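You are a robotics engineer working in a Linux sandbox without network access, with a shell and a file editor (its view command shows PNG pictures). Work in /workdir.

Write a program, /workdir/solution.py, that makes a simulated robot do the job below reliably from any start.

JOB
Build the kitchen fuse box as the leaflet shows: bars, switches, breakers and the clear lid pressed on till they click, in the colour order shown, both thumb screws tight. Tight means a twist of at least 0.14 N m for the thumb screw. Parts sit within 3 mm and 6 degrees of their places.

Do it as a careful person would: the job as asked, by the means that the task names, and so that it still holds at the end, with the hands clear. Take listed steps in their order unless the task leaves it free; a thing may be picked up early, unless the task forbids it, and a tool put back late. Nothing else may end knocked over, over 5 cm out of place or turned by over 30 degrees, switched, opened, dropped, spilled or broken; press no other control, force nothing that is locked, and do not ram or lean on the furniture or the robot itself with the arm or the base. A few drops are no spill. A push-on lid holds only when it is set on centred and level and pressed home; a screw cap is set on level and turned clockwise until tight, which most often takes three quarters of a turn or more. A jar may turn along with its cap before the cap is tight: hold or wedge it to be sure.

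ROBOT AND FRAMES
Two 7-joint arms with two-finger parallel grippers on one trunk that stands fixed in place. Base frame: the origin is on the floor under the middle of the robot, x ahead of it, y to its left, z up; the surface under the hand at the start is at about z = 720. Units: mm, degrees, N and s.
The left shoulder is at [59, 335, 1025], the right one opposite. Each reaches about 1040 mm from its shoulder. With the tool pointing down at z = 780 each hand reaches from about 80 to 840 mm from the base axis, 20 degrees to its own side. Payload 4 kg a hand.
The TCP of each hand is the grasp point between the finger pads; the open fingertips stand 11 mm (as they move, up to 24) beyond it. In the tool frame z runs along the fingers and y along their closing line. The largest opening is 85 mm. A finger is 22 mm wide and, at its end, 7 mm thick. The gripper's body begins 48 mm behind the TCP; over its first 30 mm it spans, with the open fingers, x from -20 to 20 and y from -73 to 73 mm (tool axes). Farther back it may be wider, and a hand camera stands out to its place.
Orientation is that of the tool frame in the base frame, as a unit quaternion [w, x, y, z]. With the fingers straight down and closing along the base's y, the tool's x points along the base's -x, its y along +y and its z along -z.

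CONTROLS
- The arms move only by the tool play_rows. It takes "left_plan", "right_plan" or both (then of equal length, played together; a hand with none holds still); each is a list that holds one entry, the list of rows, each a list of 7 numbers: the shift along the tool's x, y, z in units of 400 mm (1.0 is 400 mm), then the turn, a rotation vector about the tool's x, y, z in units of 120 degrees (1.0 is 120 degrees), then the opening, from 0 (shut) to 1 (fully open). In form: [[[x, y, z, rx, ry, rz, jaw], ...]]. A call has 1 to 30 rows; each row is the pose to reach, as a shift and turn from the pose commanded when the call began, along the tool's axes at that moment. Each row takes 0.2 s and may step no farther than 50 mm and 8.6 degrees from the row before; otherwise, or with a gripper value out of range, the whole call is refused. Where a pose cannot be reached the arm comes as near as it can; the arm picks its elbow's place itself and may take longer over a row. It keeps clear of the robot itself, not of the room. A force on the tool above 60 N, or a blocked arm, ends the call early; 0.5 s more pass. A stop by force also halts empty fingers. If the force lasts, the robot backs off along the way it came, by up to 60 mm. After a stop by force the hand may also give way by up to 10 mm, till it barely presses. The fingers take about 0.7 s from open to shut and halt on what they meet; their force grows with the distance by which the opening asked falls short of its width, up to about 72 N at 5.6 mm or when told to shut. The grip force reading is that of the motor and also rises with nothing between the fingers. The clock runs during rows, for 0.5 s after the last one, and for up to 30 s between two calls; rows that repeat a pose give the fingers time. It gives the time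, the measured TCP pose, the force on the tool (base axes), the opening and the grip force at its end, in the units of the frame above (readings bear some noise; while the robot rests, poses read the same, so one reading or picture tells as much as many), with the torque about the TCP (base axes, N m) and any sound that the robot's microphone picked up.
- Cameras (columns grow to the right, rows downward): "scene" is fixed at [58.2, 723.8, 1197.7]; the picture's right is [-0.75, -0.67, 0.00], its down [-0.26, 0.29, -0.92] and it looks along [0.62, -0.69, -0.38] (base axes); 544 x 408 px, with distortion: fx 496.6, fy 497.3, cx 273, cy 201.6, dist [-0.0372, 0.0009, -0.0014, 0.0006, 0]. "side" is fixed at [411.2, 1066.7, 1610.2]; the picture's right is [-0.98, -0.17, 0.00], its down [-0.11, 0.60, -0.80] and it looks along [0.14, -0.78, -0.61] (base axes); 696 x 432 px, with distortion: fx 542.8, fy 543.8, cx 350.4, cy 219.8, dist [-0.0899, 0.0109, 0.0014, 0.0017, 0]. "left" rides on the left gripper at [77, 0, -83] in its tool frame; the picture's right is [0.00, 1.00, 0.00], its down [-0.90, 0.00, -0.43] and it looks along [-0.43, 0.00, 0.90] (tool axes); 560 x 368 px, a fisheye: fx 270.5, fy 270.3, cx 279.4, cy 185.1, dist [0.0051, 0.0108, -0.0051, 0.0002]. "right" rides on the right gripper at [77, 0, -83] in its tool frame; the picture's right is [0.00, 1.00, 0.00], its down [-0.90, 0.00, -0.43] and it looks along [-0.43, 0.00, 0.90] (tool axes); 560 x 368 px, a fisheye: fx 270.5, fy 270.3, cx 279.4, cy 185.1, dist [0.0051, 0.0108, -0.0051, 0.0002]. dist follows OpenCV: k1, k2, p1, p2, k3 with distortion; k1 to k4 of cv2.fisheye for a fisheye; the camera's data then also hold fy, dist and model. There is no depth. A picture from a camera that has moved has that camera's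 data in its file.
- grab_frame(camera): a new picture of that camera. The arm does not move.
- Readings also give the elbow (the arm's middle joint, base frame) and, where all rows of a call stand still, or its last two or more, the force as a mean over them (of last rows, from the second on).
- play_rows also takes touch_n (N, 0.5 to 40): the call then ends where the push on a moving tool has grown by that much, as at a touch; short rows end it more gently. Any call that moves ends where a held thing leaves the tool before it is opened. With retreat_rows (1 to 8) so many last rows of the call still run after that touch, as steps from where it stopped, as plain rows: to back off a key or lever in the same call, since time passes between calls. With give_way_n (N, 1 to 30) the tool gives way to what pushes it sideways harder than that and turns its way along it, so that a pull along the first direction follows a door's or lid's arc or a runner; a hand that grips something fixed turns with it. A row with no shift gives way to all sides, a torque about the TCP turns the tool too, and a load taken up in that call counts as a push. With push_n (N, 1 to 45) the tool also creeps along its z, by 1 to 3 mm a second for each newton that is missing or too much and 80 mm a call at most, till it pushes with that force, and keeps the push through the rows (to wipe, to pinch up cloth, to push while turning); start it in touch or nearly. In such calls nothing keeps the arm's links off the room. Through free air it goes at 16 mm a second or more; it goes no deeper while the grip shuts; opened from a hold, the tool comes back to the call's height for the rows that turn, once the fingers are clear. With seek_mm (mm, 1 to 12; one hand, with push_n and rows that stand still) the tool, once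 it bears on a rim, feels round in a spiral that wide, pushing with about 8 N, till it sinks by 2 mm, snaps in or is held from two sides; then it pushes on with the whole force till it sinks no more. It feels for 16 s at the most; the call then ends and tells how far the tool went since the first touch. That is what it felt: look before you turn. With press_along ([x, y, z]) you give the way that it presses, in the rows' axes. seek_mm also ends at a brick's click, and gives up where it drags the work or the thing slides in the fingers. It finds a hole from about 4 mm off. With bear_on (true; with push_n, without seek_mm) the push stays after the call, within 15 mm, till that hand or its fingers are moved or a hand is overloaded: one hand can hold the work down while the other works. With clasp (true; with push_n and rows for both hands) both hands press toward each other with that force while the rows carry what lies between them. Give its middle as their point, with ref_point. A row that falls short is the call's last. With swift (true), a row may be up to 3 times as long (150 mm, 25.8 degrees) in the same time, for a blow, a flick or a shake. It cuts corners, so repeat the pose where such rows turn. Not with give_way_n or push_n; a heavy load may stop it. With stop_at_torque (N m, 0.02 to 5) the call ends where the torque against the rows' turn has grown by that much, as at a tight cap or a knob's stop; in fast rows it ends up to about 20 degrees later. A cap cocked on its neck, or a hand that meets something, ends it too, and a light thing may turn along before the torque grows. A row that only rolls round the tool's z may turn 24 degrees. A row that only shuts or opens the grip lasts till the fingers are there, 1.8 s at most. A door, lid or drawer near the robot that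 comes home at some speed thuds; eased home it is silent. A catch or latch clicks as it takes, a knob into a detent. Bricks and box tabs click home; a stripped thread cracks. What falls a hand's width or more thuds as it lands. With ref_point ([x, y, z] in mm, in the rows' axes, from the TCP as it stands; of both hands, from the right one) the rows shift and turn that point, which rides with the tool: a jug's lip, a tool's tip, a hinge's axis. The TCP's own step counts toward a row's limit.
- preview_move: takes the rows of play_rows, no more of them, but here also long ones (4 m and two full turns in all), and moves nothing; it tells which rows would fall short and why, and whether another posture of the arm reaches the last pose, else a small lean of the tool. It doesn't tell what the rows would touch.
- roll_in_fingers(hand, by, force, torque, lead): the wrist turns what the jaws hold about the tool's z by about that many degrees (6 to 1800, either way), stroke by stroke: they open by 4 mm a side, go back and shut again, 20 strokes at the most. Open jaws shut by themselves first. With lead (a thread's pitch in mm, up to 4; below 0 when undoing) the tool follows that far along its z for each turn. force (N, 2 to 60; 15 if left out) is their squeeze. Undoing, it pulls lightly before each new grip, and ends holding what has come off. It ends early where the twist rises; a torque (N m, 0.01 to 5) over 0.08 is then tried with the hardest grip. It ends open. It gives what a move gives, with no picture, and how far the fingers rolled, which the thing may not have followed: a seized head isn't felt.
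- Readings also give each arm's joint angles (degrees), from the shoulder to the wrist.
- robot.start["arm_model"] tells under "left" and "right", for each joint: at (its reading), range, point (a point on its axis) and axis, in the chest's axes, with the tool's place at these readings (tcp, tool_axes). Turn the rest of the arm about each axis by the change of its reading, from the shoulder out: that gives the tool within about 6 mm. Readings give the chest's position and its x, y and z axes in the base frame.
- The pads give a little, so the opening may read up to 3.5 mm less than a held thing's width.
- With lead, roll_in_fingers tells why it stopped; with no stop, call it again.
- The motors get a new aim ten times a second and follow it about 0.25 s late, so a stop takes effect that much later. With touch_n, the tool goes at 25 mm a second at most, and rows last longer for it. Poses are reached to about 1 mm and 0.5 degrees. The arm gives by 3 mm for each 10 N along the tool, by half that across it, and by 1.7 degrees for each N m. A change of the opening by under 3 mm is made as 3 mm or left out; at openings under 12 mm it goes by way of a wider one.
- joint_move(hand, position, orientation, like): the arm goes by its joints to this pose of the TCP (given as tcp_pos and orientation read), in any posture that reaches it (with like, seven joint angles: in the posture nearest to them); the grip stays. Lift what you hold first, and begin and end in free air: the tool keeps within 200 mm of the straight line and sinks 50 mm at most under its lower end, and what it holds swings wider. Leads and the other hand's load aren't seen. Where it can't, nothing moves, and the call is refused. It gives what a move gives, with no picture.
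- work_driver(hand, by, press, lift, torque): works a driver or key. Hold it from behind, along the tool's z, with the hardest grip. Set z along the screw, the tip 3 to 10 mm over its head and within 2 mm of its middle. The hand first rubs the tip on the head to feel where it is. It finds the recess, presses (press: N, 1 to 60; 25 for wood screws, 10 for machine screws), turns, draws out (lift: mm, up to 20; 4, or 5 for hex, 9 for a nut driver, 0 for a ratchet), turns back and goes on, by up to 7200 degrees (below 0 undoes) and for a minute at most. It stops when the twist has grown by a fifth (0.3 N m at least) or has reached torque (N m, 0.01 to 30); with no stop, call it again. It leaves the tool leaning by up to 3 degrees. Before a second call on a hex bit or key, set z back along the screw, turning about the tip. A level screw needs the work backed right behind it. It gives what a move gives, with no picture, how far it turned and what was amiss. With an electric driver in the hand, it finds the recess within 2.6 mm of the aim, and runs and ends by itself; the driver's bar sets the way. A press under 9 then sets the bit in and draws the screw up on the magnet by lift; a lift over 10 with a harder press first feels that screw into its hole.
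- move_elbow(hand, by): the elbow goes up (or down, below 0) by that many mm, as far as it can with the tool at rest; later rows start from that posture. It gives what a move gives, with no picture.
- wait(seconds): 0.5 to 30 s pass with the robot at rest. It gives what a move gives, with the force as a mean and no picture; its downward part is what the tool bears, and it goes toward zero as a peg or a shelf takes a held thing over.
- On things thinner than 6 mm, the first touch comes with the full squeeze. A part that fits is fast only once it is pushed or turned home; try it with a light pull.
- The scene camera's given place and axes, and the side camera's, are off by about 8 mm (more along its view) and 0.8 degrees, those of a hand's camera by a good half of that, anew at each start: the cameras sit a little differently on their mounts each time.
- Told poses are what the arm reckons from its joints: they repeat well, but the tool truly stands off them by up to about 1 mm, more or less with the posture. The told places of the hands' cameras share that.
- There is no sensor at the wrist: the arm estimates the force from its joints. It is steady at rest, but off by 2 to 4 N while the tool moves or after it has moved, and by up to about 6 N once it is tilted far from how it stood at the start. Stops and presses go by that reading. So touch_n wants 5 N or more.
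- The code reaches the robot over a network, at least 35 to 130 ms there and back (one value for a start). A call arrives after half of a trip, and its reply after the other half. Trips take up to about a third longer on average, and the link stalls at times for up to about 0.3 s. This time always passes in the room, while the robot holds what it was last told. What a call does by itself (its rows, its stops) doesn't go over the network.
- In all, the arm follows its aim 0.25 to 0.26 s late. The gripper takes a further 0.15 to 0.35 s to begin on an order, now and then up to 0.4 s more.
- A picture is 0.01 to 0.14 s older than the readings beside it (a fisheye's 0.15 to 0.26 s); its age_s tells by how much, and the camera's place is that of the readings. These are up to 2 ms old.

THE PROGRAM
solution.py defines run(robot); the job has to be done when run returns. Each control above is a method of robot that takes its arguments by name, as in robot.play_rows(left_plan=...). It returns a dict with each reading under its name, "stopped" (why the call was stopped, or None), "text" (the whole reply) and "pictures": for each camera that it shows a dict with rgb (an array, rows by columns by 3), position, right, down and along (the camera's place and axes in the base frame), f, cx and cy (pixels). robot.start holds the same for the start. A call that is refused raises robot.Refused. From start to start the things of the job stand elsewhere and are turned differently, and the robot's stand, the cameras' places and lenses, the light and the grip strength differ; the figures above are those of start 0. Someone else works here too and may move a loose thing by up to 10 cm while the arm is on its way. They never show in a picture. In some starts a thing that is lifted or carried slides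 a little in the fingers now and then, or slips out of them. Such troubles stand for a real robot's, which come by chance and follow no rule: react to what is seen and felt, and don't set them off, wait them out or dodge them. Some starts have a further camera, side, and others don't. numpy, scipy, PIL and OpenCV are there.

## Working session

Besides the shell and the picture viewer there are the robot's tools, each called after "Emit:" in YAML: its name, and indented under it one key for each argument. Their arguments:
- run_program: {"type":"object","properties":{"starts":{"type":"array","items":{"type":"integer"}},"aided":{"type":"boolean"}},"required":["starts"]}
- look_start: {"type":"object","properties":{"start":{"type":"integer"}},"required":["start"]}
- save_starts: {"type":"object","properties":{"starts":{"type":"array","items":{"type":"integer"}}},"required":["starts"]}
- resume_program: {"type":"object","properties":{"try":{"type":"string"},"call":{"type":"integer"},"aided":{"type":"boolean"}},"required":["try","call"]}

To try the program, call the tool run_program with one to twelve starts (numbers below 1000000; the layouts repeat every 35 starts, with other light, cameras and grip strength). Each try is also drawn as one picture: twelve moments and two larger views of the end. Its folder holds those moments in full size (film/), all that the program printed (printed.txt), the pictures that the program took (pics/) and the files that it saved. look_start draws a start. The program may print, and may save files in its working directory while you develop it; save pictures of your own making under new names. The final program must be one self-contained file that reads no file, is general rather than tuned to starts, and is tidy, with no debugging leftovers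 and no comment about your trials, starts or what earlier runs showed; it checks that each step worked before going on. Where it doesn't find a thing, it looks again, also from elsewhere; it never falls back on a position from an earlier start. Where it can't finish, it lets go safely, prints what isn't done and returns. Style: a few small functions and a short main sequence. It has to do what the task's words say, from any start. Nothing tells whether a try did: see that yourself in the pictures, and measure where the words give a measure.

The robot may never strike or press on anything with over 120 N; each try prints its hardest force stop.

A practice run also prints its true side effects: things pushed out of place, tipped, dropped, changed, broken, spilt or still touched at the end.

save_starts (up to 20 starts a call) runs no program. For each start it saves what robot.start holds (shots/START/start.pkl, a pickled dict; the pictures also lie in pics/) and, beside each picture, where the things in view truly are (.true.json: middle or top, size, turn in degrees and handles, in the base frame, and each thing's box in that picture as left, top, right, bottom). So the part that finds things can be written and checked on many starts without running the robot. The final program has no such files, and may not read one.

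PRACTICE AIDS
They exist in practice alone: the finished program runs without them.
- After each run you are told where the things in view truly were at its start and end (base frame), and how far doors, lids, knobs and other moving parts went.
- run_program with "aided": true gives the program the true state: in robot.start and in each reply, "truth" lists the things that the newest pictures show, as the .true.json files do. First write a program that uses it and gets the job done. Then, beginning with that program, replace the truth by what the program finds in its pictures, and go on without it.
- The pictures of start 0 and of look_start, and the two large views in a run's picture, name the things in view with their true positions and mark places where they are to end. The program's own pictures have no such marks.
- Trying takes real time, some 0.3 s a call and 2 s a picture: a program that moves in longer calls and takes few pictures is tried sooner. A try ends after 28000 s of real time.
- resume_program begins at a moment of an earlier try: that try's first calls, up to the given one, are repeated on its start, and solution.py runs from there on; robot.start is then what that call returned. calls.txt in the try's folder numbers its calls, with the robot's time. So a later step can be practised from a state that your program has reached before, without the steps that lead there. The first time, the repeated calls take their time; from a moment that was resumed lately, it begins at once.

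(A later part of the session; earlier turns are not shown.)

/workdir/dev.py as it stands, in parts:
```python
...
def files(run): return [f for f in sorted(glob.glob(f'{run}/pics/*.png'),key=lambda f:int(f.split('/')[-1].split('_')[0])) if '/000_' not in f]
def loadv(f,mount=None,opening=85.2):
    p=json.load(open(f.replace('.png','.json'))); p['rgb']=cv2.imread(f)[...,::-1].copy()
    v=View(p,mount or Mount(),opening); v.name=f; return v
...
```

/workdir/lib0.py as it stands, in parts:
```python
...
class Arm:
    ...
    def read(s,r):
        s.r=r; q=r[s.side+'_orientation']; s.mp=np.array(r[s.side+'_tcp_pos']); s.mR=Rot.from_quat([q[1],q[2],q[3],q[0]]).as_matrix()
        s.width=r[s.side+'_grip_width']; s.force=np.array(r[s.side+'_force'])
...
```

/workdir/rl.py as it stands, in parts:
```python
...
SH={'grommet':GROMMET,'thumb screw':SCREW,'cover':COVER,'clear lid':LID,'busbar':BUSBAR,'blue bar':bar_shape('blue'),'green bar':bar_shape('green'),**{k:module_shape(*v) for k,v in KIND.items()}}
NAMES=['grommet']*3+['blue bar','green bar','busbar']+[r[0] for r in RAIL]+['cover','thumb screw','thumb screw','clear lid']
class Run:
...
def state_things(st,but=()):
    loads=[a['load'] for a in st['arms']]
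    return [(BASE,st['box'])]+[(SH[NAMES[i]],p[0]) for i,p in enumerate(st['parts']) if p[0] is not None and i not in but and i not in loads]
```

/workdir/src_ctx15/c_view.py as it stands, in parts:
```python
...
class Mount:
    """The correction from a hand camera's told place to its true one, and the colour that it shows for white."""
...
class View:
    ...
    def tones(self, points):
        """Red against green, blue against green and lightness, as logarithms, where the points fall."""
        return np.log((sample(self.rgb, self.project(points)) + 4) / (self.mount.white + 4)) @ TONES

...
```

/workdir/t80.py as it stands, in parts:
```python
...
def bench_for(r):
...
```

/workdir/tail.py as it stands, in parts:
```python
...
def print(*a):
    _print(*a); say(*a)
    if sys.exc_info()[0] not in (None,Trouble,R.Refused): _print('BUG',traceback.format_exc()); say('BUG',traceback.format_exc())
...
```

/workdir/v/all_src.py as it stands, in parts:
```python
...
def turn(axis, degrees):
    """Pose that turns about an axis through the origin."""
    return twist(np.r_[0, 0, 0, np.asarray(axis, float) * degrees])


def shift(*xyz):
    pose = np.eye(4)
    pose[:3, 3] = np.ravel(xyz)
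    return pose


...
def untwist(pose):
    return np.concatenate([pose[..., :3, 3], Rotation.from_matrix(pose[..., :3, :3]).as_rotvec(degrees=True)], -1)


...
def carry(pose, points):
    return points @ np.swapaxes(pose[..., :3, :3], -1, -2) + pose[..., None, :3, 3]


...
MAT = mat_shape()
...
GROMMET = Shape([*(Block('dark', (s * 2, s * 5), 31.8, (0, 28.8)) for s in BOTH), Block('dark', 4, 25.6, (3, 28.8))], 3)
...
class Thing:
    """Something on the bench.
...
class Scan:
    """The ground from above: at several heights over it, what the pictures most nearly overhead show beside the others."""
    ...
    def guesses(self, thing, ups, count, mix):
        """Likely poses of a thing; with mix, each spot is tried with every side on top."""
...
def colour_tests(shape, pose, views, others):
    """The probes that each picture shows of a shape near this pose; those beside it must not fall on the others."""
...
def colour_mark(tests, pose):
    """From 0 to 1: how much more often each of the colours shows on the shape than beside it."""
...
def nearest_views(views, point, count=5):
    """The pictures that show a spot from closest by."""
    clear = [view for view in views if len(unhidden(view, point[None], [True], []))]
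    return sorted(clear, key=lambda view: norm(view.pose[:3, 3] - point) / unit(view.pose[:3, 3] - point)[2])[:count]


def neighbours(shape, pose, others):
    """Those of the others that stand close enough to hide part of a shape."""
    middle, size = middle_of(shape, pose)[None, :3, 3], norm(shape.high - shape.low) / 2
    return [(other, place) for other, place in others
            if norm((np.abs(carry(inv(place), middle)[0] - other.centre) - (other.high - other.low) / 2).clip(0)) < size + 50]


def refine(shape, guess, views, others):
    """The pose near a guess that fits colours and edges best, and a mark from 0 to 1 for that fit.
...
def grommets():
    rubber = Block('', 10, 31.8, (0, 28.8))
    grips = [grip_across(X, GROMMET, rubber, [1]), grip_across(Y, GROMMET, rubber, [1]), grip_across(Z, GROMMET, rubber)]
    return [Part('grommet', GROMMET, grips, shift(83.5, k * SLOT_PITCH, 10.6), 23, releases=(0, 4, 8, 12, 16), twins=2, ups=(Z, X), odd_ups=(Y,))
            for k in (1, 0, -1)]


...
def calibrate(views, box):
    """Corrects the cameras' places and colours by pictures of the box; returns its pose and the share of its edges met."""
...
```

View /workdir/v/a.png

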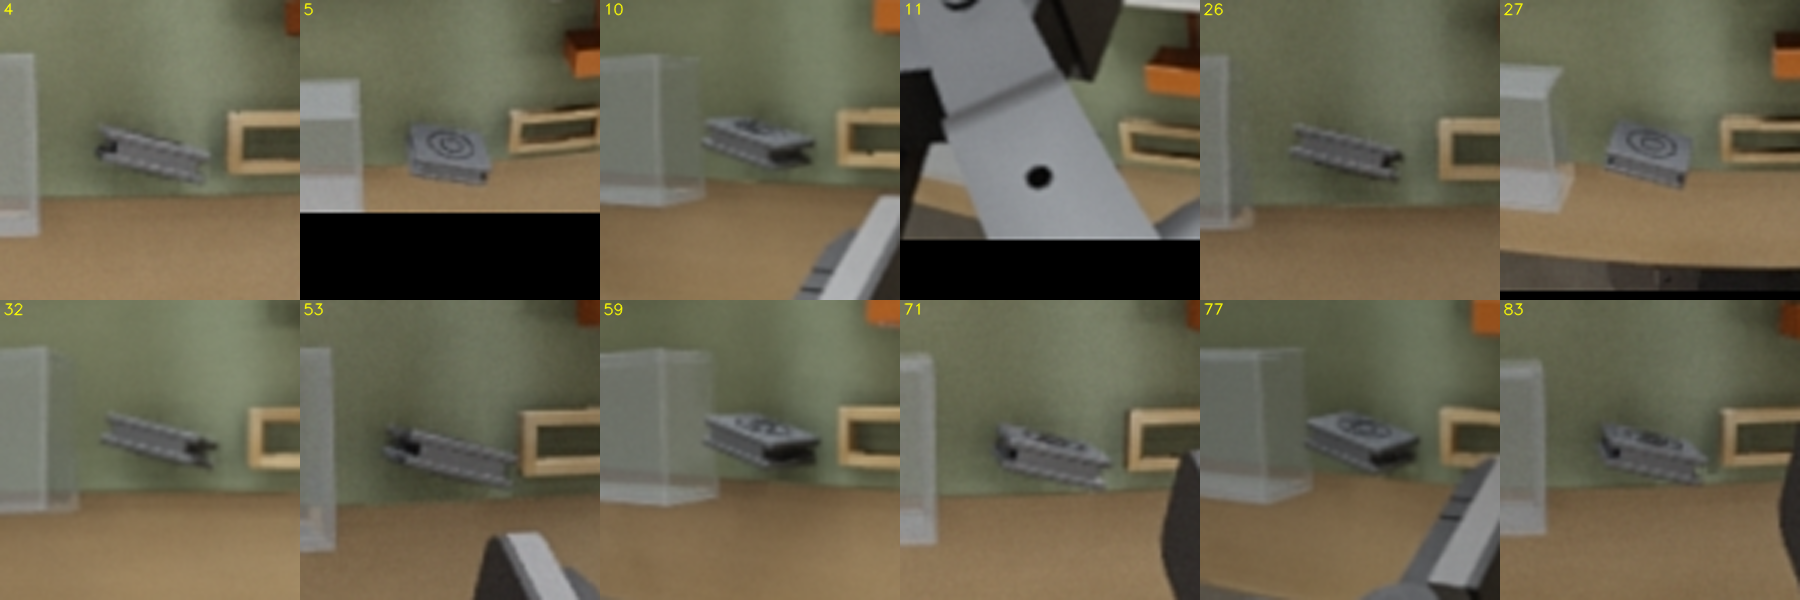

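```bash
cd /workdir && cat src/f_bench.py
```

```text
# ---------------------------------------------------------------- the bench and what is on it

TABLE, TABLE_EDGE = 720, 460
MAT_TOP = TABLE + MAT_THICKNESS
AREA_LOW, AREA_SIZE = np.array([400, -800]), (700, 1600)
BENCH_LOW, BENCH_HIGH = np.array([450, -750]), np.array([1050, 650])


class Thing:
    """Something on the bench.

    twins counts the turns about its z after which it is the same; ups are the sides that it may have on top, odd_ups unlikely ones.
    glimpses are pictures that did not show it where it was thought to be.
    """

    def __init__(self, name, shape, pose=None, twins=1, ups=(Z,), odd_ups=()):
        self.name, self.shape, self.ups, self.odd_ups = name, shape, ups, odd_ups
        self.twins, self.pose, self.last = np.array([turn(Z, k * 360 / twins) for k in range(twins)]), None, None
        if pose is not None:
            self.place(pose)

    def place(self, pose):
        self.pose, self.last, self.relief, self.glimpses = pose, pose, relief(self.shape, pose), []

    @property
    def middle(self):
        return middle_of(self.shape, self.pose)[:3, 3]

    def resting(self, up):
        """Its pose with that side on top, lying on the origin."""
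        axis = np.cross(up, Z)
        pose = turn(unit(axis) if axis.any() else X, np.degrees(np.arccos(up[2]))) @ shift(-self.shape.centre)
        return shift(0, 0, -carry(pose, self.shape.corners)[:, 2].min()) @ pose


def middle_of(shape, pose):
    return pose @ shift(shape.centre)


def relief(shape, pose):
    """The cells of the height map that a shape covers, and its height over each."""
    corners = carry(pose, shape.corners)[:, :2] - AREA_LOW
    low, high = (np.clip(c, 0, AREA_SIZE).astype(int) for c in (corners.min(0), corners.max(0) + 2))
    tops, slopes = np.zeros(high - low, np.float32), 1 / (pose[2, :3] + 1e-9)
    for block, own in zip(shape.blocks, corners.reshape(-1, 8, 2)):
        first, last = (np.clip(c, low, high).astype(int) for c in (own.min(0), own.max(0) + 2))
        cells = np.stack(np.mgrid[first[0]:last[0], first[1]:last[1]], -1) + AREA_LOW
        local = (cells - pose[:2, 3]) @ pose[:2, :3] - pose[2, 3] * pose[2, :3] - block.mid
        reach = (block.half + 0.3) * np.abs(slopes)
        enter, leave = (-local * slopes - reach).max(-1), (-local * slopes + reach).min(-1)
        met = enter < leave
        if block.round and abs(pose[2, 2]) > 0.99:
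            met &= norm(local[..., :2] + leave[..., None] * pose[2, :2]) < block.half[0]
        patch = tops[tuple(map(slice, first - low, last - low))]
        np.maximum(patch, leave * met, out=patch)
    return tuple(map(slice, low, high)), tops


def height_map(things, margin=0):
    """How high the things stand over each square millimetre, widened by a margin."""
    heights = np.full(AREA_SIZE, TABLE, np.float32)
    for cells, tops in (thing.relief for thing in things):
        np.maximum(heights[cells], tops, out=heights[cells])
    return cv2.dilate(heights, cv2.getStructuringElement(cv2.MORPH_ELLIPSE, (2 * margin + 1,) * 2))


def height_at(heights, points):
    cells = np.clip(points[..., :2] - AREA_LOW + 0.5, 0, np.array(AREA_SIZE) - 1).astype(int)
    return heights[cells[..., 0], cells[..., 1]]


def solids(things):
    return [(thing.shape, thing.pose) for thing in things]


# ---------------------------------------------------------------- finding things by colour and outline

HUES = {'red': (-4, 0.3), 'cloth': (-46, 0.42), 'orange': (-50, 0.4), 'brass': (-72, 0.38), 'yellow': (-84, 0.38),
        'green': (-141, 0.3), 'blue': (122, 0.18), 'purple': (61, 0.2)}
SHADES = {'white': (-0.65, 9), 'grey': (-0.95, 0.7), 'steel': (-1.2, 9), 'dark': (-9, -0.25)}
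CELL, LEVELS = 3, 12 * np.arange(8)
LATTICE = np.array(list(itertools.product((-1, 0, 1), repeat=3)))
SEARCH_STEPS = np.r_[np.zeros((1, 6)), np.eye(6), -np.eye(6)]


def likeness(colour, tones):
    """How like the colour the tones are, from -1 to 1."""
    red, blue, light = np.moveaxis(tones, -1, 0)
    depth = np.hypot(red, blue)
    if colour == 'clear':
        return np.clip(blue * 12 + 1.6, -1, 1)
    if colour == 'metal':
        pale = (depth < 0.3) & (red > -0.05) & (light > -0.25)
        return np.maximum(likeness('brass', tones), pale * 1.7 - 1)
    if colour in HUES:
        hue, least = HUES[colour]
        off = (np.degrees(np.arctan2(blue, red)) - hue + 180) % 360 - 180
        return 2 / (1 + (off / 18) ** 4) / (1 + (least / (depth + 1e-3)) ** 6) - 1
    low, high = SHADES[colour]
    neutral = 1 / (1 + (depth / (0.105 + 0.08 * np.maximum(-0.7 - light, 0))) ** 6)
    return 2 * neutral * np.clip(np.minimum(light - low, high - light) * 4 + 0.5, 0, 1) - 1


def probes(shape, pose, eye):
    """For each colour: points that should show it, with weights above zero, and points beside them that should not."""
    eye, groups = carry(inv(pose), eye[None])[0], []
    facing = (unit(eye - shape.face) * shape.face_out).sum(1) * ~shape.hides(SAME, eye, shape.face)
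    outward = unit(shape.edge_a + shape.edge_b) * shape.step
    edge_seen = ~shape.hides(SAME, eye, shape.edge)
    for colour, piece in shape.pieces.items():
        inside = np.flatnonzero((shape.face_colour == colour) & (facing > 0.25))
        beside = np.flatnonzero((shape.edge_colour == colour) & edge_seen)
        beside = beside[~piece.hides(SAME, eye, 2 * shape.edge[beside] + 0.8 * outward[beside] - eye)]
        if colour != 'mark' and len(inside) and len(beside):
            share = facing[inside].sum() ** 0.3
            inside, beside = inside[::len(inside) // 50 + 1], beside[::len(beside) // 50 + 1]
            weights = np.r_[facing[inside] / facing[inside].sum(), np.full(len(beside), -1 / len(beside))]
            groups.append((colour, np.r_[shape.face[inside], (shape.edge + outward)[beside]], weights * share))
    total = sum(np.abs(weights).sum() for _, _, weights in groups)
    return [(colour, points, weights / total) for colour, points, weights in groups]


def silhouettes(view, others):
    """A mask of the pixels that show the other things or the hand."""
    mask = np.zeros(view.rgb.shape[:2], np.uint8)
    for shape, pose in [*others, view.hand]:
        for block in shape.blocks:
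            outline = view.project(carry(pose, block.mid + block.half * LATTICE))
            cv2.fillConvexPoly(mask, cv2.convexHull(outline.round().astype(np.int32)), 1)
    return cv2.dilate(mask, np.ones((3, 3)))


class Scan:
    """The ground from above: at several heights over it, what the pictures most nearly overhead show beside the others."""

    def __init__(self, views, ground, others, low, high):
        points = np.stack(np.meshgrid(LEVELS, *map(np.arange, low, high, (CELL, CELL)), indexing='ij'), -1)[..., [1, 2, 0]].astype(np.float32)
        self.heights = height_map(ground + others)
        points[..., 2] += height_at(cv2.morphologyEx(height_map(ground, 1), cv2.MORPH_OPEN, np.ones((40, 40))), points)
        self.floor, flat = points[0], points.reshape(-1, 3)
        steep = np.array([unit(view.pose[:3, 3].astype(np.float32) - flat)[:, 2] for view in views])
        for view, own in zip(views, steep):
            near = np.flatnonzero(own > 0.7)
            pixels = view.project(flat[near])
            own[near] += view.inside(pixels) & (sample(silhouettes(view, solids(others)), pixels) == 0)
        tones = np.full((3, *flat.shape), np.nan, np.float32)
        for rank, chosen in enumerate(np.argsort(-steep, 0)[:3]):
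            for index, view in enumerate(views):
                seen = (chosen == index) & (steep[index] > 1)
                tones[rank, seen] = view.tones(flat[seen])
        self.tones, self.layers = tones.reshape(3, *points.shape), {}

    def layer(self, colour, depth):
        """How well so many pictures agree on this colour at each spot and height."""
        if (colour, depth) not in self.layers:
            like = likeness(colour, self.tones[:depth])
            mean = np.nansum(like, 0) / np.isfinite(like).sum(0).clip(1)
            self.layers[colour, depth] = np.nan_to_num((mean + np.fmin.reduce(like)) / 2, nan=-1).astype(np.float32)
        return self.layers[colour, depth]

    def spots(self, shape, rest, depth, count):
        """The places and headings at which the top view of a resting shape fits best."""
        pad, size = int(norm(shape.high - shape.low) / CELL), self.floor.shape[:2]
        groups = [(np.pad(self.layer(colour, depth), ((0,), (pad,), (pad,)), 'edge'), points, weights)
                  for colour, points, weights in probes(shape, rest, 900 * Z)]
        best, best_yaw = np.full(size, -1.0), np.zeros(size)
        for yaw in range(0, 360, 12):
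            score = np.zeros(size, np.float32)
            for layer, points, weights in groups:
                cells = np.round((carry(turn(Z, yaw) @ rest, points) - Z) / (CELL, CELL, 12)).astype(int) + (pad, pad, 0)
                for (i, j, k), weight in zip(cells, weights):
                    cv2.scaleAdd(layer[min(max(k, 0), len(LEVELS) - 1), i:i + size[0], j:j + size[1]], weight, score, score)
            best_yaw[score > best], best = yaw, np.maximum(best, score)
        peaks = sorted(map(tuple, np.argwhere((best == cv2.dilate(best, np.ones((9, 9)))) & (best > 0.12))), key=lambda cell: -best[cell])
        spots = (shift(self.floor[cell]) @ turn(Z, best_yaw[cell]) for cell in peaks)
        return list(itertools.islice((spot for spot in spots if rests_on(self.heights, shape, spot @ rest, 0.45)), count))

    def guesses(self, thing, ups, count, mix):
        """Likely poses of a thing; with mix, each spot is tried with every side on top."""
        rests, found = [thing.resting(up) for up in ups], []
        for rest, depth in itertools.product(rests, (1, 3)):
            for spot, other in itertools.product(self.spots(thing.shape, rest, depth, count), rests if mix else [rest]):
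                if all(np.abs(apart(spot @ other, pose) / (5, 5, 5, 15, 15, 15)).max() > 1 for pose in found):
                    found.append(spot @ other)
        return found


def colour_tests(shape, pose, views, others):
    """The probes that each picture shows of a shape near this pose; those beside it must not fall on the others."""
    tests = []
    for view in views:
        eye = view.pose[:3, 3]
        for colour, points, weights in probes(shape, pose, eye):
            seen = unhidden(view, eye + (carry(pose, points) - eye) * np.where(weights < 0, 1.6, 1)[:, None], weights != 0, others)
            tests.append((view, colour, points[seen], weights[seen]))
    return tests


def colour_scores(tests, poses):
    """For each test, how well the colours in its picture fit the poses."""
    return np.array([likeness(colour, view.tones(carry(poses, points))) @ weights for view, colour, points, weights in tests])


def colour_mark(tests, pose):
    """From 0 to 1: how much more often each of the colours shows on the shape than beside it."""
    sums = collections.defaultdict(lambda: np.zeros((2, 2)))
    for view, colour, points, weights in tests:
        hits = likeness(colour, view.tones(carry(pose, points))) / 2 + 0.5
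        sums[colour] += np.array([hits, 0 * hits + 1]) @ np.c_[weights, -weights].clip(0)
    hits, totals = np.reshape(list(sums.values()), (-1, 2, 2)).transpose(1, 0, 2)
    return strict_mean(hits / (totals + 0.025) @ BOTH, totals[:, 0]) if tests else 0.0


def lacks_colour(tests, pose):
    """Whether a shape has colours other than pale ones, and the pictures do not show them."""
    tests = [test for test in tests if test[1] in (*HUES, 'dark')]
    return bool(tests) and colour_mark(tests, pose) < 0.1


def settle(shape, pose, views, others, sizes, freedom=np.ones(6)):
    """Shifts and turns a guess about its middle until the colours fit no better."""
    scale = freedom * np.repeat([1, 100 / norm(shape.high - shape.low)], 3)
    for size in sizes:
        tests = colour_tests(shape, pose, views, others)
        for _ in range(8 if tests else 0):
            middle = middle_of(shape, pose)
            gains = colour_scores(tests, nudge(middle, SEARCH_STEPS * scale * size) @ shift(-shape.centre)).sum(0)
            steps = np.r_[SEARCH_STEPS[[0, gains.argmax()]], [unit(np.maximum(gains - gains[0], 0) @ SEARCH_STEPS) * k for k in (0.7, 1.4)]]
            poses = nudge(middle, steps * scale * size) @ shift(-shape.centre)
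            best = colour_scores(tests, poses).sum(0).argmax()
            pose = poses[best]
            if best == 0:
                break
    return pose


def nearest_views(views, point, count=5):
    """The pictures that show a spot from closest by."""
    clear = [view for view in views if len(unhidden(view, point[None], [True], []))]
    return sorted(clear, key=lambda view: norm(view.pose[:3, 3] - point) / unit(view.pose[:3, 3] - point)[2])[:count]


def neighbours(shape, pose, others):
    """Those of the others that stand close enough to hide part of a shape."""
    middle, size = middle_of(shape, pose)[None, :3, 3], norm(shape.high - shape.low) / 2
    return [(other, place) for other, place in others
            if norm((np.abs(carry(inv(place), middle)[0] - other.centre) - (other.high - other.low) / 2).clip(0)) < size + 50]


def refine(shape, guess, views, others):
    """The pose near a guess that fits colours and edges best, and a mark from 0 to 1 for that fit.

    The mark is cut where the shape's own colour does not show, as the modules differ in little else.
    """
    views, others = nearest_views(views, middle_of(shape, guess)[:3, 3]), neighbours(shape, guess, others)
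    pose = settle(shape, guess, views, others, (5, 2.5))
    if colour_mark(colour_tests(shape, pose, views, others), pose) < 0.12:
        return pose, 0.0
    pose, support = fit(shape, pose, views, others, pivot=middle_of(shape, pose), reaches=(3, 2, 1.5, 1.2, 0.8))
    tests = colour_tests(shape, pose, views, others)
    return pose, abs(support * colour_mark(tests, pose)) ** 0.5 * (0.7 if lacks_colour(tests, pose) else 1)


def rests_on(heights, shape, pose, sunk=0.2):
    """Whether a shape at this pose lies on the bench, and neither floats nor sticks in something else."""
    points = carry(pose, shape.face)
    below = height_at(heights, points)
    return (np.mean(points[:, 2] < below - 5) < sunk and np.mean(points[:, 2] < np.minimum(below, MAT_TOP) - 7) < sunk / 4
            and (points[:, 2] - below).min() < 8 and points[:, 0].mean() > TABLE_EDGE + 11)


def reversed_pose(shape, pose, axis=Z):
    """The pose turned half round about an axis through its middle."""
    return nudge(middle_of(shape, pose), np.r_[0, 0, 0, 180 * axis]) @ shift(-shape.centre)


def oddness(pose):
    """What speaks against a pose: things seldom lean or stand on their heads."""
    lean = np.degrees(np.arccos(np.abs(pose[2, :3]).max().clip(0, 1)))
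    return 0.004 * np.clip(lean - 8, 0, 30) + 0.08 * (pose[2, 2] < -0.7)


def laid_flat(shape, pose, play=2.5):
    """The pose, made to lie flat on the mat or the table if it all but does."""
    axis = np.abs(pose[2, :3]).argmax()
    tilt = np.degrees(np.cross(pose[:3, axis] * np.sign(pose[2, axis]), Z))
    flat = nudge(middle_of(shape, pose), np.r_[0, 0, 0, tilt]) @ shift(-shape.centre)
    flats = [shift(0, 0, floor - carry(flat, shape.corners)[:, 2].min()) @ flat for floor in (MAT_TOP, TABLE)]
    return next((flat for flat in flats if norm(carry(flat, shape.corners) - carry(pose, shape.corners)).max() < play), pose)


def bedded(shape, pose, views, others):
    """The pose fitted anew as one that lies flat, if it is nearly that."""
    flat, middle = laid_flat(shape, pose, 7), middle_of(shape, pose)[:3, 3]
    if flat is pose:
        return pose
    return fit(shape, flat, nearest_views(views, middle), neighbours(shape, flat, others), (3, 3, 0.05, 0.05, 0.05, 3), shift(middle))[0]


def find(things, views, ground, others, low, high, least):
    """Places those of the things that the pictures show on the ground.

    The best fits come first, and shapes of several colours prove more than plain ones; of like things, the one last seen nearest is taken.
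    """
    others = list(others)
    for stage, needed in enumerate(np.maximum((0.53, 0.42, 0.33), least)):
        missing, fits, hiding = [thing for thing in things if thing.pose is None], [], solids(ground[1:] + others)
        scan = missing and Scan(views, ground, others, low, high)
        for shape, thing in {thing.shape: thing for thing in missing}.items():
            alike = [other.last for other in missing if other.shape is shape]
            guesses = scan.guesses(thing, thing.ups + thing.odd_ups * (stage == 2), 1 + stage + len(alike), stage > 0)
            for guess in guesses + [last for last in alike if last is not None]:
                pose, mark = refine(shape, guess, views, hiding)
                fits.append((shape, pose, mark))
                for axis, mistakable in ((Z, pose[2, 2] < 0.8), (pose[:3, 2], len(thing.twins) == 1)):
                    if mistakable and mark > 0.3:
                        fits.append((shape, *refine(shape, reversed_pose(shape, pose, axis), views, hiding)))
        for shape, pose, mark in sorted(fits, key=lambda found: oddness(found[1]) - found[2] - 0.06 * len(found[0].pieces)):
            alike = [thing for thing in missing if thing.shape is shape and thing.pose is None]
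            if alike and mark > max(needed, least + oddness(pose)) and rests_on(height_map(ground + others), shape, pose):
                thing = min(alike, key=lambda thing: 150 if thing.last is None else norm((thing.last - pose)[:3, 3]))
                thing.place(bedded(shape, pose, views, hiding))
                others.append(thing)


def find_leaflet(views, box, others):
    """The pose of the leaflet, which leans back on its stand behind the box."""
    grid = np.array([(x, y, -MAT_THICKNESS, 0, 0, yaw) for x in range(110, 260, 15) for y in range(-200, 201, 20) for yaw in range(-25, 26, 5)])
    poses = box @ twist(grid) @ turn(Y, 30)
    pose, views = poses[len(poses) // 2], nearest_views(views, carry(box, 200 * X[None])[0])
    for _ in range(2):
        pose = poses[colour_scores(colour_tests(LEAFLET, pose, views, others), poses).sum(0).argmax()]
    return fit(LEAFLET, settle(LEAFLET, pose, views, others, (8, 4, 2), np.array([1, 1, 0, 0, 0, 1])), views, others, slack=(5, 5, 1, 0.3, 1, 3))


def find_heaps(scan):
    """Cuboids round the heaps of cloth."""
    mask = cv2.morphologyEx(np.uint8(scan.layer('cloth', 3)[0] > -0.05), cv2.MORPH_OPEN, np.ones((5, 5)))
    for j, i, wide, long, area in cv2.connectedComponentsWithStats(mask)[2][1:]:
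        if area * CELL ** 2 > 8000:
            blocks = [Block('', long * CELL - 2 * inset, wide * CELL - 2 * inset, (0, top)) for inset, top in ((0, 70), (25, 125))]
            yield Thing('cloth', Shape(blocks, 0), shift(*scan.floor[i + long // 2, j + wide // 2, :2], TABLE))
```

```bash
cd /workdir && cat t83.py; cat > t93.py <<'E'
exec(open('/workdir/dev.py').read())
d='038_start233'
calls=[l.split() for l in open(f'runs/{d}/calls.txt')]; grabs=[int(c[0]) for c in calls if c[3]=='grab_frame']
fs=files(f'runs/{d}')[-len(grabs):]; M={k:Mount() for k in('left','right')}; ld=lambda f,o=85.2:loadv(f,M['left' if 'left' in f else 'right'],o)
box,sup=calibrate([ld(f) for f in fs[12:22]],shift(707,-90,732)); print(untwist(box),round(sup,2),[m.white for m in M.values()])
pickle.dump((M,box),open('v/cal233.pkl','wb'))
G=grommets()[0]; true=shift(538,59,732)@turn(Z,-14)
for lo in (0,22,49,67,79,98):
    views=[ld(f) for f in fs[lo:lo+12]]
    pose,mark=refine(GROMMET,true,views,[])
    vs=nearest_views(views,pose[:3,3]); tests=colour_tests(GROMMET,pose,vs,[])
    print(lo,untwist(pose),round(mark,2),'colour',round(colour_mark(tests,pose),2),[np.median(v.tones(carry(pose,p[w>0])),0).round(2).tolist() for v,c,p,w in tests[:3]])
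    scan=Scan(views,[Thing('mat',MAT,box)],[],np.array([450,-100]),np.array([700,200]))
    print('    guesses',[untwist(g)[[0,1,2,5]].round().tolist() for g in scan.guesses(G,G.ups,3,False)])
E
OMP_NUM_THREADS=1 python3 t93.py; cat src/c_view.py | sed -n 1,90p
```

```text
# offline surveys of all runs against the logged stock; hue marks of loads
import sys
src=open('/workdir/t80.py').read().split("if __name__")[0]; exec(src)
for d in sorted(glob.glob(f'/workdir/runs/{sys.argv[1]}'))[int(sys.argv[2])::2]:
    r=Run(d.split('/')[-1]); b,views,st=bench_for(r); t=time.time(); ok=b.take_stock(views)
    diffs=[]
    for p in b.parts:
        olds=[middle_of(p.shape,s[0])[:3,3] for s,q in zip(st['parts'],b.parts) if q.name==p.name]
        if p.pose is None or min(norm(p.middle-o) for o in olds)>3: diffs.append((p.name,None if p.pose is None else p.middle.round().tolist()))
    print(d[-3:],ok,round(time.time()-t),diffs,flush=True)
[707.35 -89.86 732.     0.     0.     0.05] 0.56 [array([134.38, 127.28, 117.02], dtype=float32), array([127.03, 121.72, 110.44], dtype=float32)]
0 [538.18  58.97 728.83   0.1    0.88 -14.98] 0.4 colour 0.38 [[-0.05, 0.07, -0.25], [-0.05, 0.09, -0.36], [-0.07, 0.11, -0.22]]
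    guesses [[540.0, -55.0, 732.0, 180.0], [699.0, 23.0, 732.0, 120.0], [540.0, 65.0, 732.0, 156.0], [685.0, 14.0, 737.0, 121.0], [553.0, -44.0, 737.0, 37.0], [551.0, 65.0, 737.0, 9.0], [687.0, 28.0, 737.0, 107.0]]
22 [539.29  59.99 731.16   2.93  -0.71 -15.23] 0.35 colour 0.27 [[-0.05, 0.07, -0.38], [-0.06, 0.09, -0.16], [-0.05, 0.07, -0.32]]
    guesses [[696.0, 17.0, 732.0, 24.0], [642.0, 26.0, 732.0, -96.0], [537.0, 56.0, 732.0, -12.0], [699.0, 20.0, 732.0, -96.0], [540.0, -52.0, 732.0, 180.0], [537.0, 59.0, 732.0, 168.0], [685.0, 14.0, 737.0, -121.0], [628.0, 23.0, 737.0, 127.0], [556.0, -47.0, 737.0, 37.0], [553.0, -66.0, 737.0, -37.0], [547.0, 47.0, 737.0, -47.0]]
49 [538.25  58.7  729.29  -0.63   0.28 -13.44] 0.42 colour 0.48 [[-0.05, 0.07, -0.48], [-0.05, 0.09, -0.33], [-0.07, 0.12, -0.28]]
    guesses [[699.0, 23.0, 732.0, 108.0], [537.0, 56.0, 732.0, -12.0], [699.0, -1.0, 732.0, -96.0], [685.0, 5.0, 737.0, 127.0], [527.0, 53.0, 737.0, -114.0], [631.0, 3.0, 737.0, -37.0], [695.0, 112.0, 737.0, 82.0]]
67 [537.92  58.9  728.71   1.46   0.34 -15.34] 0.42 colour 0.43 [[-0.04, 0.07, -0.37], [-0.07, 0.09, -0.41], [-0.04, 0.06, -0.43]]
    guesses [[699.0, 20.0, 732.0, 132.0], [696.0, -7.0, 732.0, 108.0], [540.0, 56.0, 732.0, 120.0], [696.0, 20.0, 732.0, -72.0], [537.0, 56.0, 732.0, 168.0], [534.0, 5.0, 732.0, 48.0], [682.0, 5.0, 737.0, 127.0], [530.0, 71.0, 737.0, 91.0], [685.0, -16.0, 737.0, 127.0], [685.0, 11.0, 737.0, 121.0], [547.0, 48.0, 737.0, -37.0], [539.0, 28.0, 737.0, 82.0]]
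79 [538.2   57.91 728.89   0.52   0.77 -14.44] 0.42 colour 0.41 [[-0.05, 0.08, -0.43], [-0.08, 0.08, -0.35], [-0.04, 0.07, -0.46]]
    guesses [[699.0, 20.0, 732.0, 132.0], [693.0, -4.0, 732.0, -96.0], [540.0, 65.0, 732.0, 168.0], [696.0, 20.0, 732.0, -72.0], [537.0, 56.0, 732.0, 168.0], [636.0, 14.0, 732.0, -36.0], [682.0, 14.0, 737.0, 121.0], [523.0, 56.0, 737.0, -121.0], [695.0, 112.0, 737.0, 82.0], [544.0, 58.0, 737.0, 37.0], [644.0, 14.0, 737.0, 0.0]]
98 [537.74  58.51 729.05  -1.14   2.86 -13.45] 0.4 colour 0.38 [[-0.05, 0.07, -0.32], [-0.06, 0.08, -0.41], [-0.07, 0.11, -0.27]]
    guesses [[699.0, 23.0, 732.0, 108.0], [699.0, -1.0, 732.0, -96.0], [540.0, 65.0, 732.0, 168.0], [540.0, 68.0, 732.0, -36.0], [534.0, 53.0, 732.0, 180.0], [685.0, 5.0, 737.0, 127.0], [550.0, 45.0, 737.0, -37.0], [485.0, 14.0, 725.0, -9.0]]


# ---------------------------------------------------------------- pictures and model fits

FREE = (10, 10, 10, 10, 10, 10)
WOBBLE, STEADY = np.repeat([0.4, 0.1], 3), np.repeat([0.02, 0.005], 3)
TONES = np.array([[1, 0, 1 / 3], [-1, -1, 1 / 3], [0, 1, 1 / 3]])
CAMERA = shift(77, 0, -83) @ turn(Y, -25.5) @ turn(Z, 90)


class Mount:
    """The correction from a hand camera's told place to its true one, and the colour that it shows for white."""

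    def __init__(self):
        self.error, self.white = SAME, np.array([142, 136, 127])


class View:
    """One picture of a hand camera."""

    def __init__(self, picture, mount, opening):
        self.rgb, self.mount, self.opening = picture['rgb'].astype(np.float32), mount, opening
        self.focal, self.centre = np.array([picture['f'], picture['fy']]), np.array([picture['cx'], picture['cy']])
        self.dist, self.told = np.array(picture['dist']), camera_pose(picture)
        self.tool = self.told @ inv(CAMERA)

    @property
    def pose(self):
        return self.told @ self.mount.error

    @property
    def hand(self):
        return hand_shape(round(self.opening)), self.tool

    def project(self, points):
        pose = self.pose
        local = (points - pose[:3, 3]) @ pose[:3, :3]
        off_axis = np.hypot(local[..., 0], local[..., 1]) + 1e-6
        angle = np.arctan2(off_axis, local[..., 2])
        scale = angle * np.polyval([*self.dist[::-1], 1], angle * angle) / off_axis
        return local[..., :2] * scale[..., None] * self.focal + self.centre

    def tones(self, points):
        """Red against green, blue against green and lightness, as logarithms, where the points fall."""
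        return np.log((sample(self.rgb, self.project(points)) + 4) / (self.mount.white + 4)) @ TONES

    def inside(self, pixels, margin=3):
        size = np.array(self.rgb.shape[1::-1])
        return (pixels > margin).all(-1) & (pixels < size - margin).all(-1) & (norm(pixels - self.centre) < 285 - margin)


def camera_pose(picture):
    pose = shift(picture['position'])
    pose[:3, :3] = Rotation.from_matrix(np.array([picture[k] for k in ('right', 'down', 'along')]).T).as_matrix()
    return pose


def sample(image, pixels):
    """Values of an image between its pixels."""
    flat = np.zeros((pixels.size // 2000 + 1, 1000, 2), np.float32)
    flat.ravel()[:pixels.size] = pixels.ravel()
    values = cv2.remap(image, flat, None, cv2.INTER_LINEAR, borderMode=cv2.BORDER_REPLICATE)
    return values.reshape((-1,) + image.shape[2:])[:pixels.size // 2].reshape(pixels.shape[:-1] + image.shape[2:])


def unhidden(view, points, keep, things):
    """Those of the kept points that are in the picture and behind none of the things."""
    keep = np.flatnonzero(keep)
    keep = keep[view.inside(view.project(points[keep]))]
    for shape, pose in [*things, view.hand]:
        keep = keep[~shape.hides(pose, view.pose[:3, 3], points[keep])]
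    return keep


def seen_edges(view, shape, pose, others):
    """Indices of the shape's edge points that the view shows."""
    points = carry(pose, shape.edge)
    sight = unit((view.pose[:3, 3] - points) @ pose[:3, :3])
    a, b = (sight * shape.edge_a).sum(1), (sight * shape.edge_b).sum(1)
    smooth = (shape.edge_a * shape.edge_b).sum(1) > 0.5
    return unhidden(view, points, np.where(smooth, a * b < 0, np.maximum(a, b) > 0), [(shape, pose), *others])


def trace(view, points, along, reach):
    """For points on model edges: pixels across to the picture's edge, its strength, and pixels per mm of shift."""
    pixels = view.project(points)
    slopes = np.stack([view.project(points + 0.1 * axis) - pixels for axis in (X, Y, Z)], -1) * 10
    tangent = unit((slopes @ along[..., None])[..., 0])
    normal = tangent[:, ::-1] * (1, -1)
    offsets = np.arange(-np.ceil(1.6 * reach) - 1.5, np.ceil(1.6 * reach) + 1.6, 0.5)
```

```bash
cd /workdir && cat rl.py t80.py | head -70; grep -n "dark" src/*.py
```

```text
exec(open('/workdir/dev.py').read())
SH={'grommet':GROMMET,'thumb screw':SCREW,'cover':COVER,'clear lid':LID,'busbar':BUSBAR,'blue bar':bar_shape('blue'),'green bar':bar_shape('green'),**{k:module_shape(*v) for k,v in KIND.items()}}
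NAMES=['grommet']*3+['blue bar','green bar','busbar']+[r[0] for r in RAIL]+['cover','thumb screw','thumb screw','clear lid']
class Run:
    def __init__(s,name):
        s.dir=glob.glob(f'/workdir/runs/{name}')[0]; s.log,s.data=pickle.load(open(s.dir+'/log.pkl','rb')); s.looks={d[1]:d for d in s.data if d[0]=='look'}
    def of(s,tag): return [d for d in s.data if d[0]==tag]
    def view(s,n):
        _,_,side,d,truth=s.looks[n]; m=Mount(); m.error,m.white=d['error'],d['white']; v=loadv(files(s.dir)[sorted(s.looks).index(n)-len(s.looks)],m,d['opening']); assert np.abs(v.told-d['told']).max()<.3; v.truth=truth; v.n=n; v.side=side; return v
def state_things(st,but=()):
    loads=[a['load'] for a in st['arms']]
    return [(BASE,st['box'])]+[(SH[NAMES[i]],p[0]) for i,p in enumerate(st['parts']) if p[0] is not None and i not in but and i not in loads]
# offline survey of a run; prints candidates for the named shapes
import sys
exec(open('/workdir/rl.py').read())
def bench_for(r):
    st=r.of('state')[0][3]; b=Bench.__new__(Bench); b.parts=kit(); b.mat,b.base=Thing('mat',MAT),Thing('base',BASE); b.stale=False
    class A: load=None
    b.arms=[A(),A()]; b.mat.place(st['box']); b.base.place(st['box'])
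    b.scenery=[Thing(n,LEAFLET if n=='leaflet' else Shape([Block('',*zip(m-h,m+h)) for m,h in bl],0),pose) for n,bl,pose in st['scenery']]
    ns=sorted(r.looks)[:12]; mounts={}
    for a,side in zip(st['arms'],('left','right')):
        m=Mount(); m.error,m.white=a['error'],a['white']; mounts[side]=m
    views=[r.view(n) for n in ns]
    for v in views: v.mount=mounts[v.side]
    return b,views,st
if __name__=='__main__':
    r=Run(sys.argv[1]); b,views,st=bench_for(r)
    names={id(p.shape):p.name for p in b.parts}; _ref=refine
    def refine(shape,guess,views,others):
        pose,mark=_ref(shape,guess,views,others)
        if names.get(id(shape)) in sys.argv[2:] and mark>.25:
            vs=nearest_views(views,middle_of(shape,pose)[:3,3]); tests=colour_tests(shape,pose,vs,neighbours(shape,pose,others)); sums=collections.defaultdict(lambda: np.zeros((2, 2)))
            for view, colour, points, weights in tests:
                hits = likeness(colour, view.tones(carry(pose, points))) / 2 + 0.5
                sums[colour] += np.array([hits, 0 * hits + 1]) @ np.c_[weights, -weights].clip(0)
            print(names[id(shape)],middle_of(shape,pose)[:3,3].round(),pose[2,:3].round(1),f'mark {mark:.2f} col {colour_mark(tests,pose):.2f}',{k:(round(v[0,0]/(v[1,0]+.025),2),round(v[0,1]/(v[1,1]+.025),2),round(v[1,0],2)) for k,v in sums.items()})
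        return pose,mark
    b.take_stock(views)
    for p in b.parts: print(p.name,None if p.pose is None else p.middle.round())
src/b_parts.py:73:    blocks = [Block('dark', 22, (s * gap, s * (gap + 7)), (tip - 37.5, tip)) for s in BOTH]
src/b_parts.py:74:    blocks += [Block('dark', 22, (s * (gap + 7), s * (gap + 12)), (tip - 38, tip - 16)) for s in BOTH]
src/b_parts.py:76:        blocks.append(Block('dark', 28, (s * (gap + 2), s * (gap + 31)), (tip - 56, tip - 38)))
src/b_parts.py:78:            blocks += [Block('dark', width, (s * (y - 7), s * (y + 7)), (z - 7, z + 7)) for y, z in np.linspace(*link, 6)]
src/b_parts.py:79:    return Shape(blocks + [Block('dark', 62, 86, (-95, -66))], 0)
src/b_parts.py:93:SCREW = Shape([disc('dark', 0, 0, 9.9, (17, 30)), disc('steel', 0, 0, 5, (14.5, 17)), disc('steel', 0, 0, 2.5, (0, 14.5))], 2.5)
src/b_parts.py:94:GROMMET = Shape([*(Block('dark', (s * 2, s * 5), 31.8, (0, 28.8)) for s in BOTH), Block('dark', 4, 25.6, (3, 28.8))], 3)
src/f_bench.py:82:SHADES = {'white': (-0.65, 9), 'grey': (-0.95, 0.7), 'steel': (-1.2, 9), 'dark': (-9, -0.25)}
src/f_bench.py:218:    tests = [test for test in tests if test[1] in (*HUES, 'dark')]
src/i_kit.py:6:        ('black breaker', 'dark', 1), ('black breaker', 'dark', 1), ('orange breaker', 'orange', 1), ('green breaker', 'green', 1),
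```

```bash
cd /workdir && cat > t94.py <<'E'
# tones of grommets, screws and their surroundings in the survey pictures
exec(open('/workdir/t80.py').read().split("if __name__")[0])
out={}
for d in sorted(glob.glob('/workdir/runs/03[3467]_*')):
    r=Run(d.split('/')[-1]); b,views,st=bench_for(r); rec=[]
    for i in (0,1,2,16,17):
        pose=st['parts'][i][0]
        if pose is None: continue
        S=SH[NAMES[i]]; oth=neighbours(S,pose,state_things(st,(i,))); vs=nearest_views(views,pose[:3,3])
        tests=colour_tests(S,pose,vs,oth)
        for v,c,p,w in tests:
            if c!='steel': rec.append((i,v.tones(carry(pose,p)),w))
        rec.append(('mark',i,refine(S,pose,views,state_things(st,(i,)))[1]))
    out[d[-3:]]=rec
    g=np.vstack([t[w>0] for i,t,w in rec if i in(0,1,2)]); s=np.vstack([t[w>0] for i,t,w in rec if i in(16,17)])
    print(d[-3:],'grommet',np.median(g,0),np.percentile(g[:,2],[10,90]),'screw',np.median(s,0),'marks',np.array([x[2] for x in rec if x[0]=='mark']),flush=True)
pickle.dump(out,open('v/tones.pkl','wb'))
E
OMP_NUM_THREADS=1 timeout 560 python3 t94.py
```

```text
Traceback (most recent call last):
  File "/workdir/t94.py", line 5, in <module>
    r=Run(d.split('/')[-1]); b,views,st=bench_for(r); rec=[]
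                                        ~~~~~~~~~^^^
  File "<string>", line 12, in bench_for
  File "<string>", line 9, in view
IndexError: list index out of range
```

```bash
cd /workdir && for d in runs/03*; do echo -n "${d#runs/}:$(ls $d/pics 2>/dev/null | wc -l) "; done; echo; df -h /workdir | tail -1; sed -i "s/    r=Run(d.split('\/')\[-1\]); b,views,st=bench_for(r); rec=\[\]/    try: r=Run(d.split('\/')[-1]); b,views,st=bench_for(r); rec=[]\n    except Exception: print(d,'skip'); continue/" t94.py && OMP_NUM_THREADS=1 timeout 560 python3 t94.py
```

```text
030_start166:0 030_start167:0 030_start168:0 030_start169:0 030_start170:0 030_start171:0 030_start174:0 030_start175:0 030_start176:0 030_start177:0 030_start178:0 030_start179:0 031_start157:0 032_start159:0 033_start180:0 033_start181:0 033_start182:0 033_start183:0 033_start184:0 033_start185:0 033_start186:0 033_start187:0 033_start188:0 033_start189:0 033_start190:0 033_start191:0 034_start192:0 034_start193:0 034_start194:0 034_start195:0 034_start196:0 034_start197:0 034_start198:0 034_start199:0 034_start200:0 034_start201:0 034_start202:0 034_start203:0 035_start202:76 036_start204:256 036_start205:236 036_start206:284 036_start207:272 036_start208:316 036_start209:252 036_start210:266 036_start211:228 036_start212:248 036_start213:364 036_start214:336 036_start215:230 037_start216:246 037_start217:266 037_start218:270 037_start219:246 037_start220:230 037_start221:246 037_start222:442 037_start223:326 037_start224:254 037_start225:240 037_start226:300 037_start227:254 038_start228:282 038_start229:268 038_start230:318 038_start231:318 038_start232:276 038_start233:644 038_start234:222 038_start235:280 038_start236:394 038_start237:286 038_start238:226 038_start239:320 
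/dev/vda        252G  3.8G   78G   5% /
/workdir/runs/033_start180 skip
/workdir/runs/033_start181 skip
/workdir/runs/033_start182 skip
/workdir/runs/033_start183 skip
/workdir/runs/033_start184 skip
/workdir/runs/033_start185 skip
/workdir/runs/033_start186 skip
/workdir/runs/033_start187 skip
/workdir/runs/033_start188 skip
/workdir/runs/033_start189 skip
/workdir/runs/033_start190 skip
/workdir/runs/033_start191 skip
/workdir/runs/034_start192 skip
/workdir/runs/034_start193 skip
/workdir/runs/034_start194 skip
/workdir/runs/034_start195 skip
/workdir/runs/034_start196 skip
/workdir/runs/034_start197 skip
/workdir/runs/034_start198 skip
/workdir/runs/034_start199 skip
/workdir/runs/034_start200 skip
/workdir/runs/034_start201 skip
/workdir/runs/034_start202 skip
/workdir/runs/034_start203 skip
204 grommet [-0.02  0.04 -0.56] [-1.19 -0.39] screw [-0.    0.01 -0.83] marks [0.64 0.65 0.61 0.51 0.42]
205 grommet [ 0.01 -0.02 -0.78] [-1.83 -0.43] screw [ 0.06 -0.07 -0.88] marks [0.72 0.73 0.62 0.54 0.39]
206 grommet [-0.    0.   -0.65] [-1.49 -0.4 ] screw [ 0.01 -0.03 -0.96] marks [0.72 0.69 0.67 0.6  0.55]
207 grommet [-0.   -0.   -0.67] [-1.52 -0.41] screw [ 0.06 -0.07 -0.95] marks [0.7  0.7  0.69 0.46 0.4 ]
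208 grommet [ 0.   -0.02 -0.63] [-1.37 -0.42] screw [ 0.01 -0.08 -1.01] marks [0.65 0.68 0.56 0.56 0.53]
209 grommet [ 0.   -0.04 -0.85] [-1.52 -0.45] screw [-0.02 -0.05 -0.93] marks [0.71 0.66 0.59 0.54 0.51]
210 grommet [-0.   -0.01 -0.78] [-1.41 -0.39] screw [ 0.01 -0.03 -0.7 ] marks [0.65 0.62 0.6  0.38 0.37]
211 grommet [ 0.03 -0.03 -0.74] [-1.55 -0.41] screw [ 0.   -0.03 -0.82] marks [0.63 0.61 0.57 0.5  0.41]
212 grommet [ 0.    0.02 -0.67] [-1.57 -0.43] screw [-0.01 -0.02 -0.95] marks [0.65 0.64 0.6  0.58 0.48]
213 grommet [ 0.03 -0.02 -0.5 ] [-1.41 -0.34] screw [ 0.05 -0.07 -0.86] marks [0.62 0.61 0.57 0.57 0.43]
214 grommet [ 0.01 -0.05 -0.8 ] [-1.68 -0.39] screw [ 0.02 -0.08 -1.03] marks [0.68 0.65 0.58 0.54 0.49]
215 grommet [-0.    0.01 -0.77] [-1.56 -0.48] screw [-0.01 -0.01 -0.83] marks [0.67 0.67 0.62 0.59 0.44]
216 grommet [ 0.02 -0.02 -0.56] [-1.41 -0.32] screw [ 0.01 -0.03 -0.8 ] marks [0.68 0.67 0.63 0.61 0.39]
217 grommet [ 0.01 -0.01 -0.59] [-1.6  -0.29] screw [ 0.01 -0.03 -0.82] marks [0.67 0.67 0.59 0.61 0.58]
218 grommet [-0.01 -0.   -0.81] [-1.56 -0.35] screw [ 0.04 -0.06 -0.8 ] marks [0.67 0.63 0.56 0.45 0.37]
219 grommet [ 0.01  0.01 -0.63] [-1.46 -0.4 ] screw [-0.   -0.01 -0.87] marks [0.66 0.66 0.64 0.6  0.47]
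220 grommet [ 0.01  0.01 -0.66] [-1.49 -0.33] screw [ 0.01 -0.02 -0.68] marks [0.69 0.69 0.65 0.42 0.41]
221 grommet [-0.   -0.02 -0.75] [-1.54 -0.36] screw [ 0.04 -0.07 -0.95] marks [0.73 0.68 0.55 0.55 0.39]
222 grommet [ 0.01 -0.02 -0.5 ] [-1.08 -0.33] screw [ 0.01 -0.05 -0.83] marks [0.64 0.61 0.56 0.56 0.56]
223 grommet [-0.04  0.04 -0.54] [-1.3  -0.25] screw [-0.01 -0.   -1.  ] marks [0.6  0.55 0.55 0.63 0.44]
224 grommet [ 0.02 -0.02 -0.7 ] [-1.46 -0.35] screw [ 0.02 -0.03 -0.97] marks [0.74 0.65 0.64 0.54 0.42]
225 grommet [-0.01  0.02 -0.58] [-1.36 -0.39] screw [-0.   -0.03 -0.89] marks [0.63 0.62 0.62 0.61 0.39]
226 grommet [ 0.    0.01 -0.76] [-1.45 -0.34] screw [ 0.03 -0.04 -1.06] marks [0.74 0.63 0.58 0.61 0.42]
227 grommet [ 0.01 -0.01 -0.66] [-1.29 -0.34] screw [-0.01 -0.03 -0.89] marks [0.64 0.65 0.58 0.61 0.42]
```

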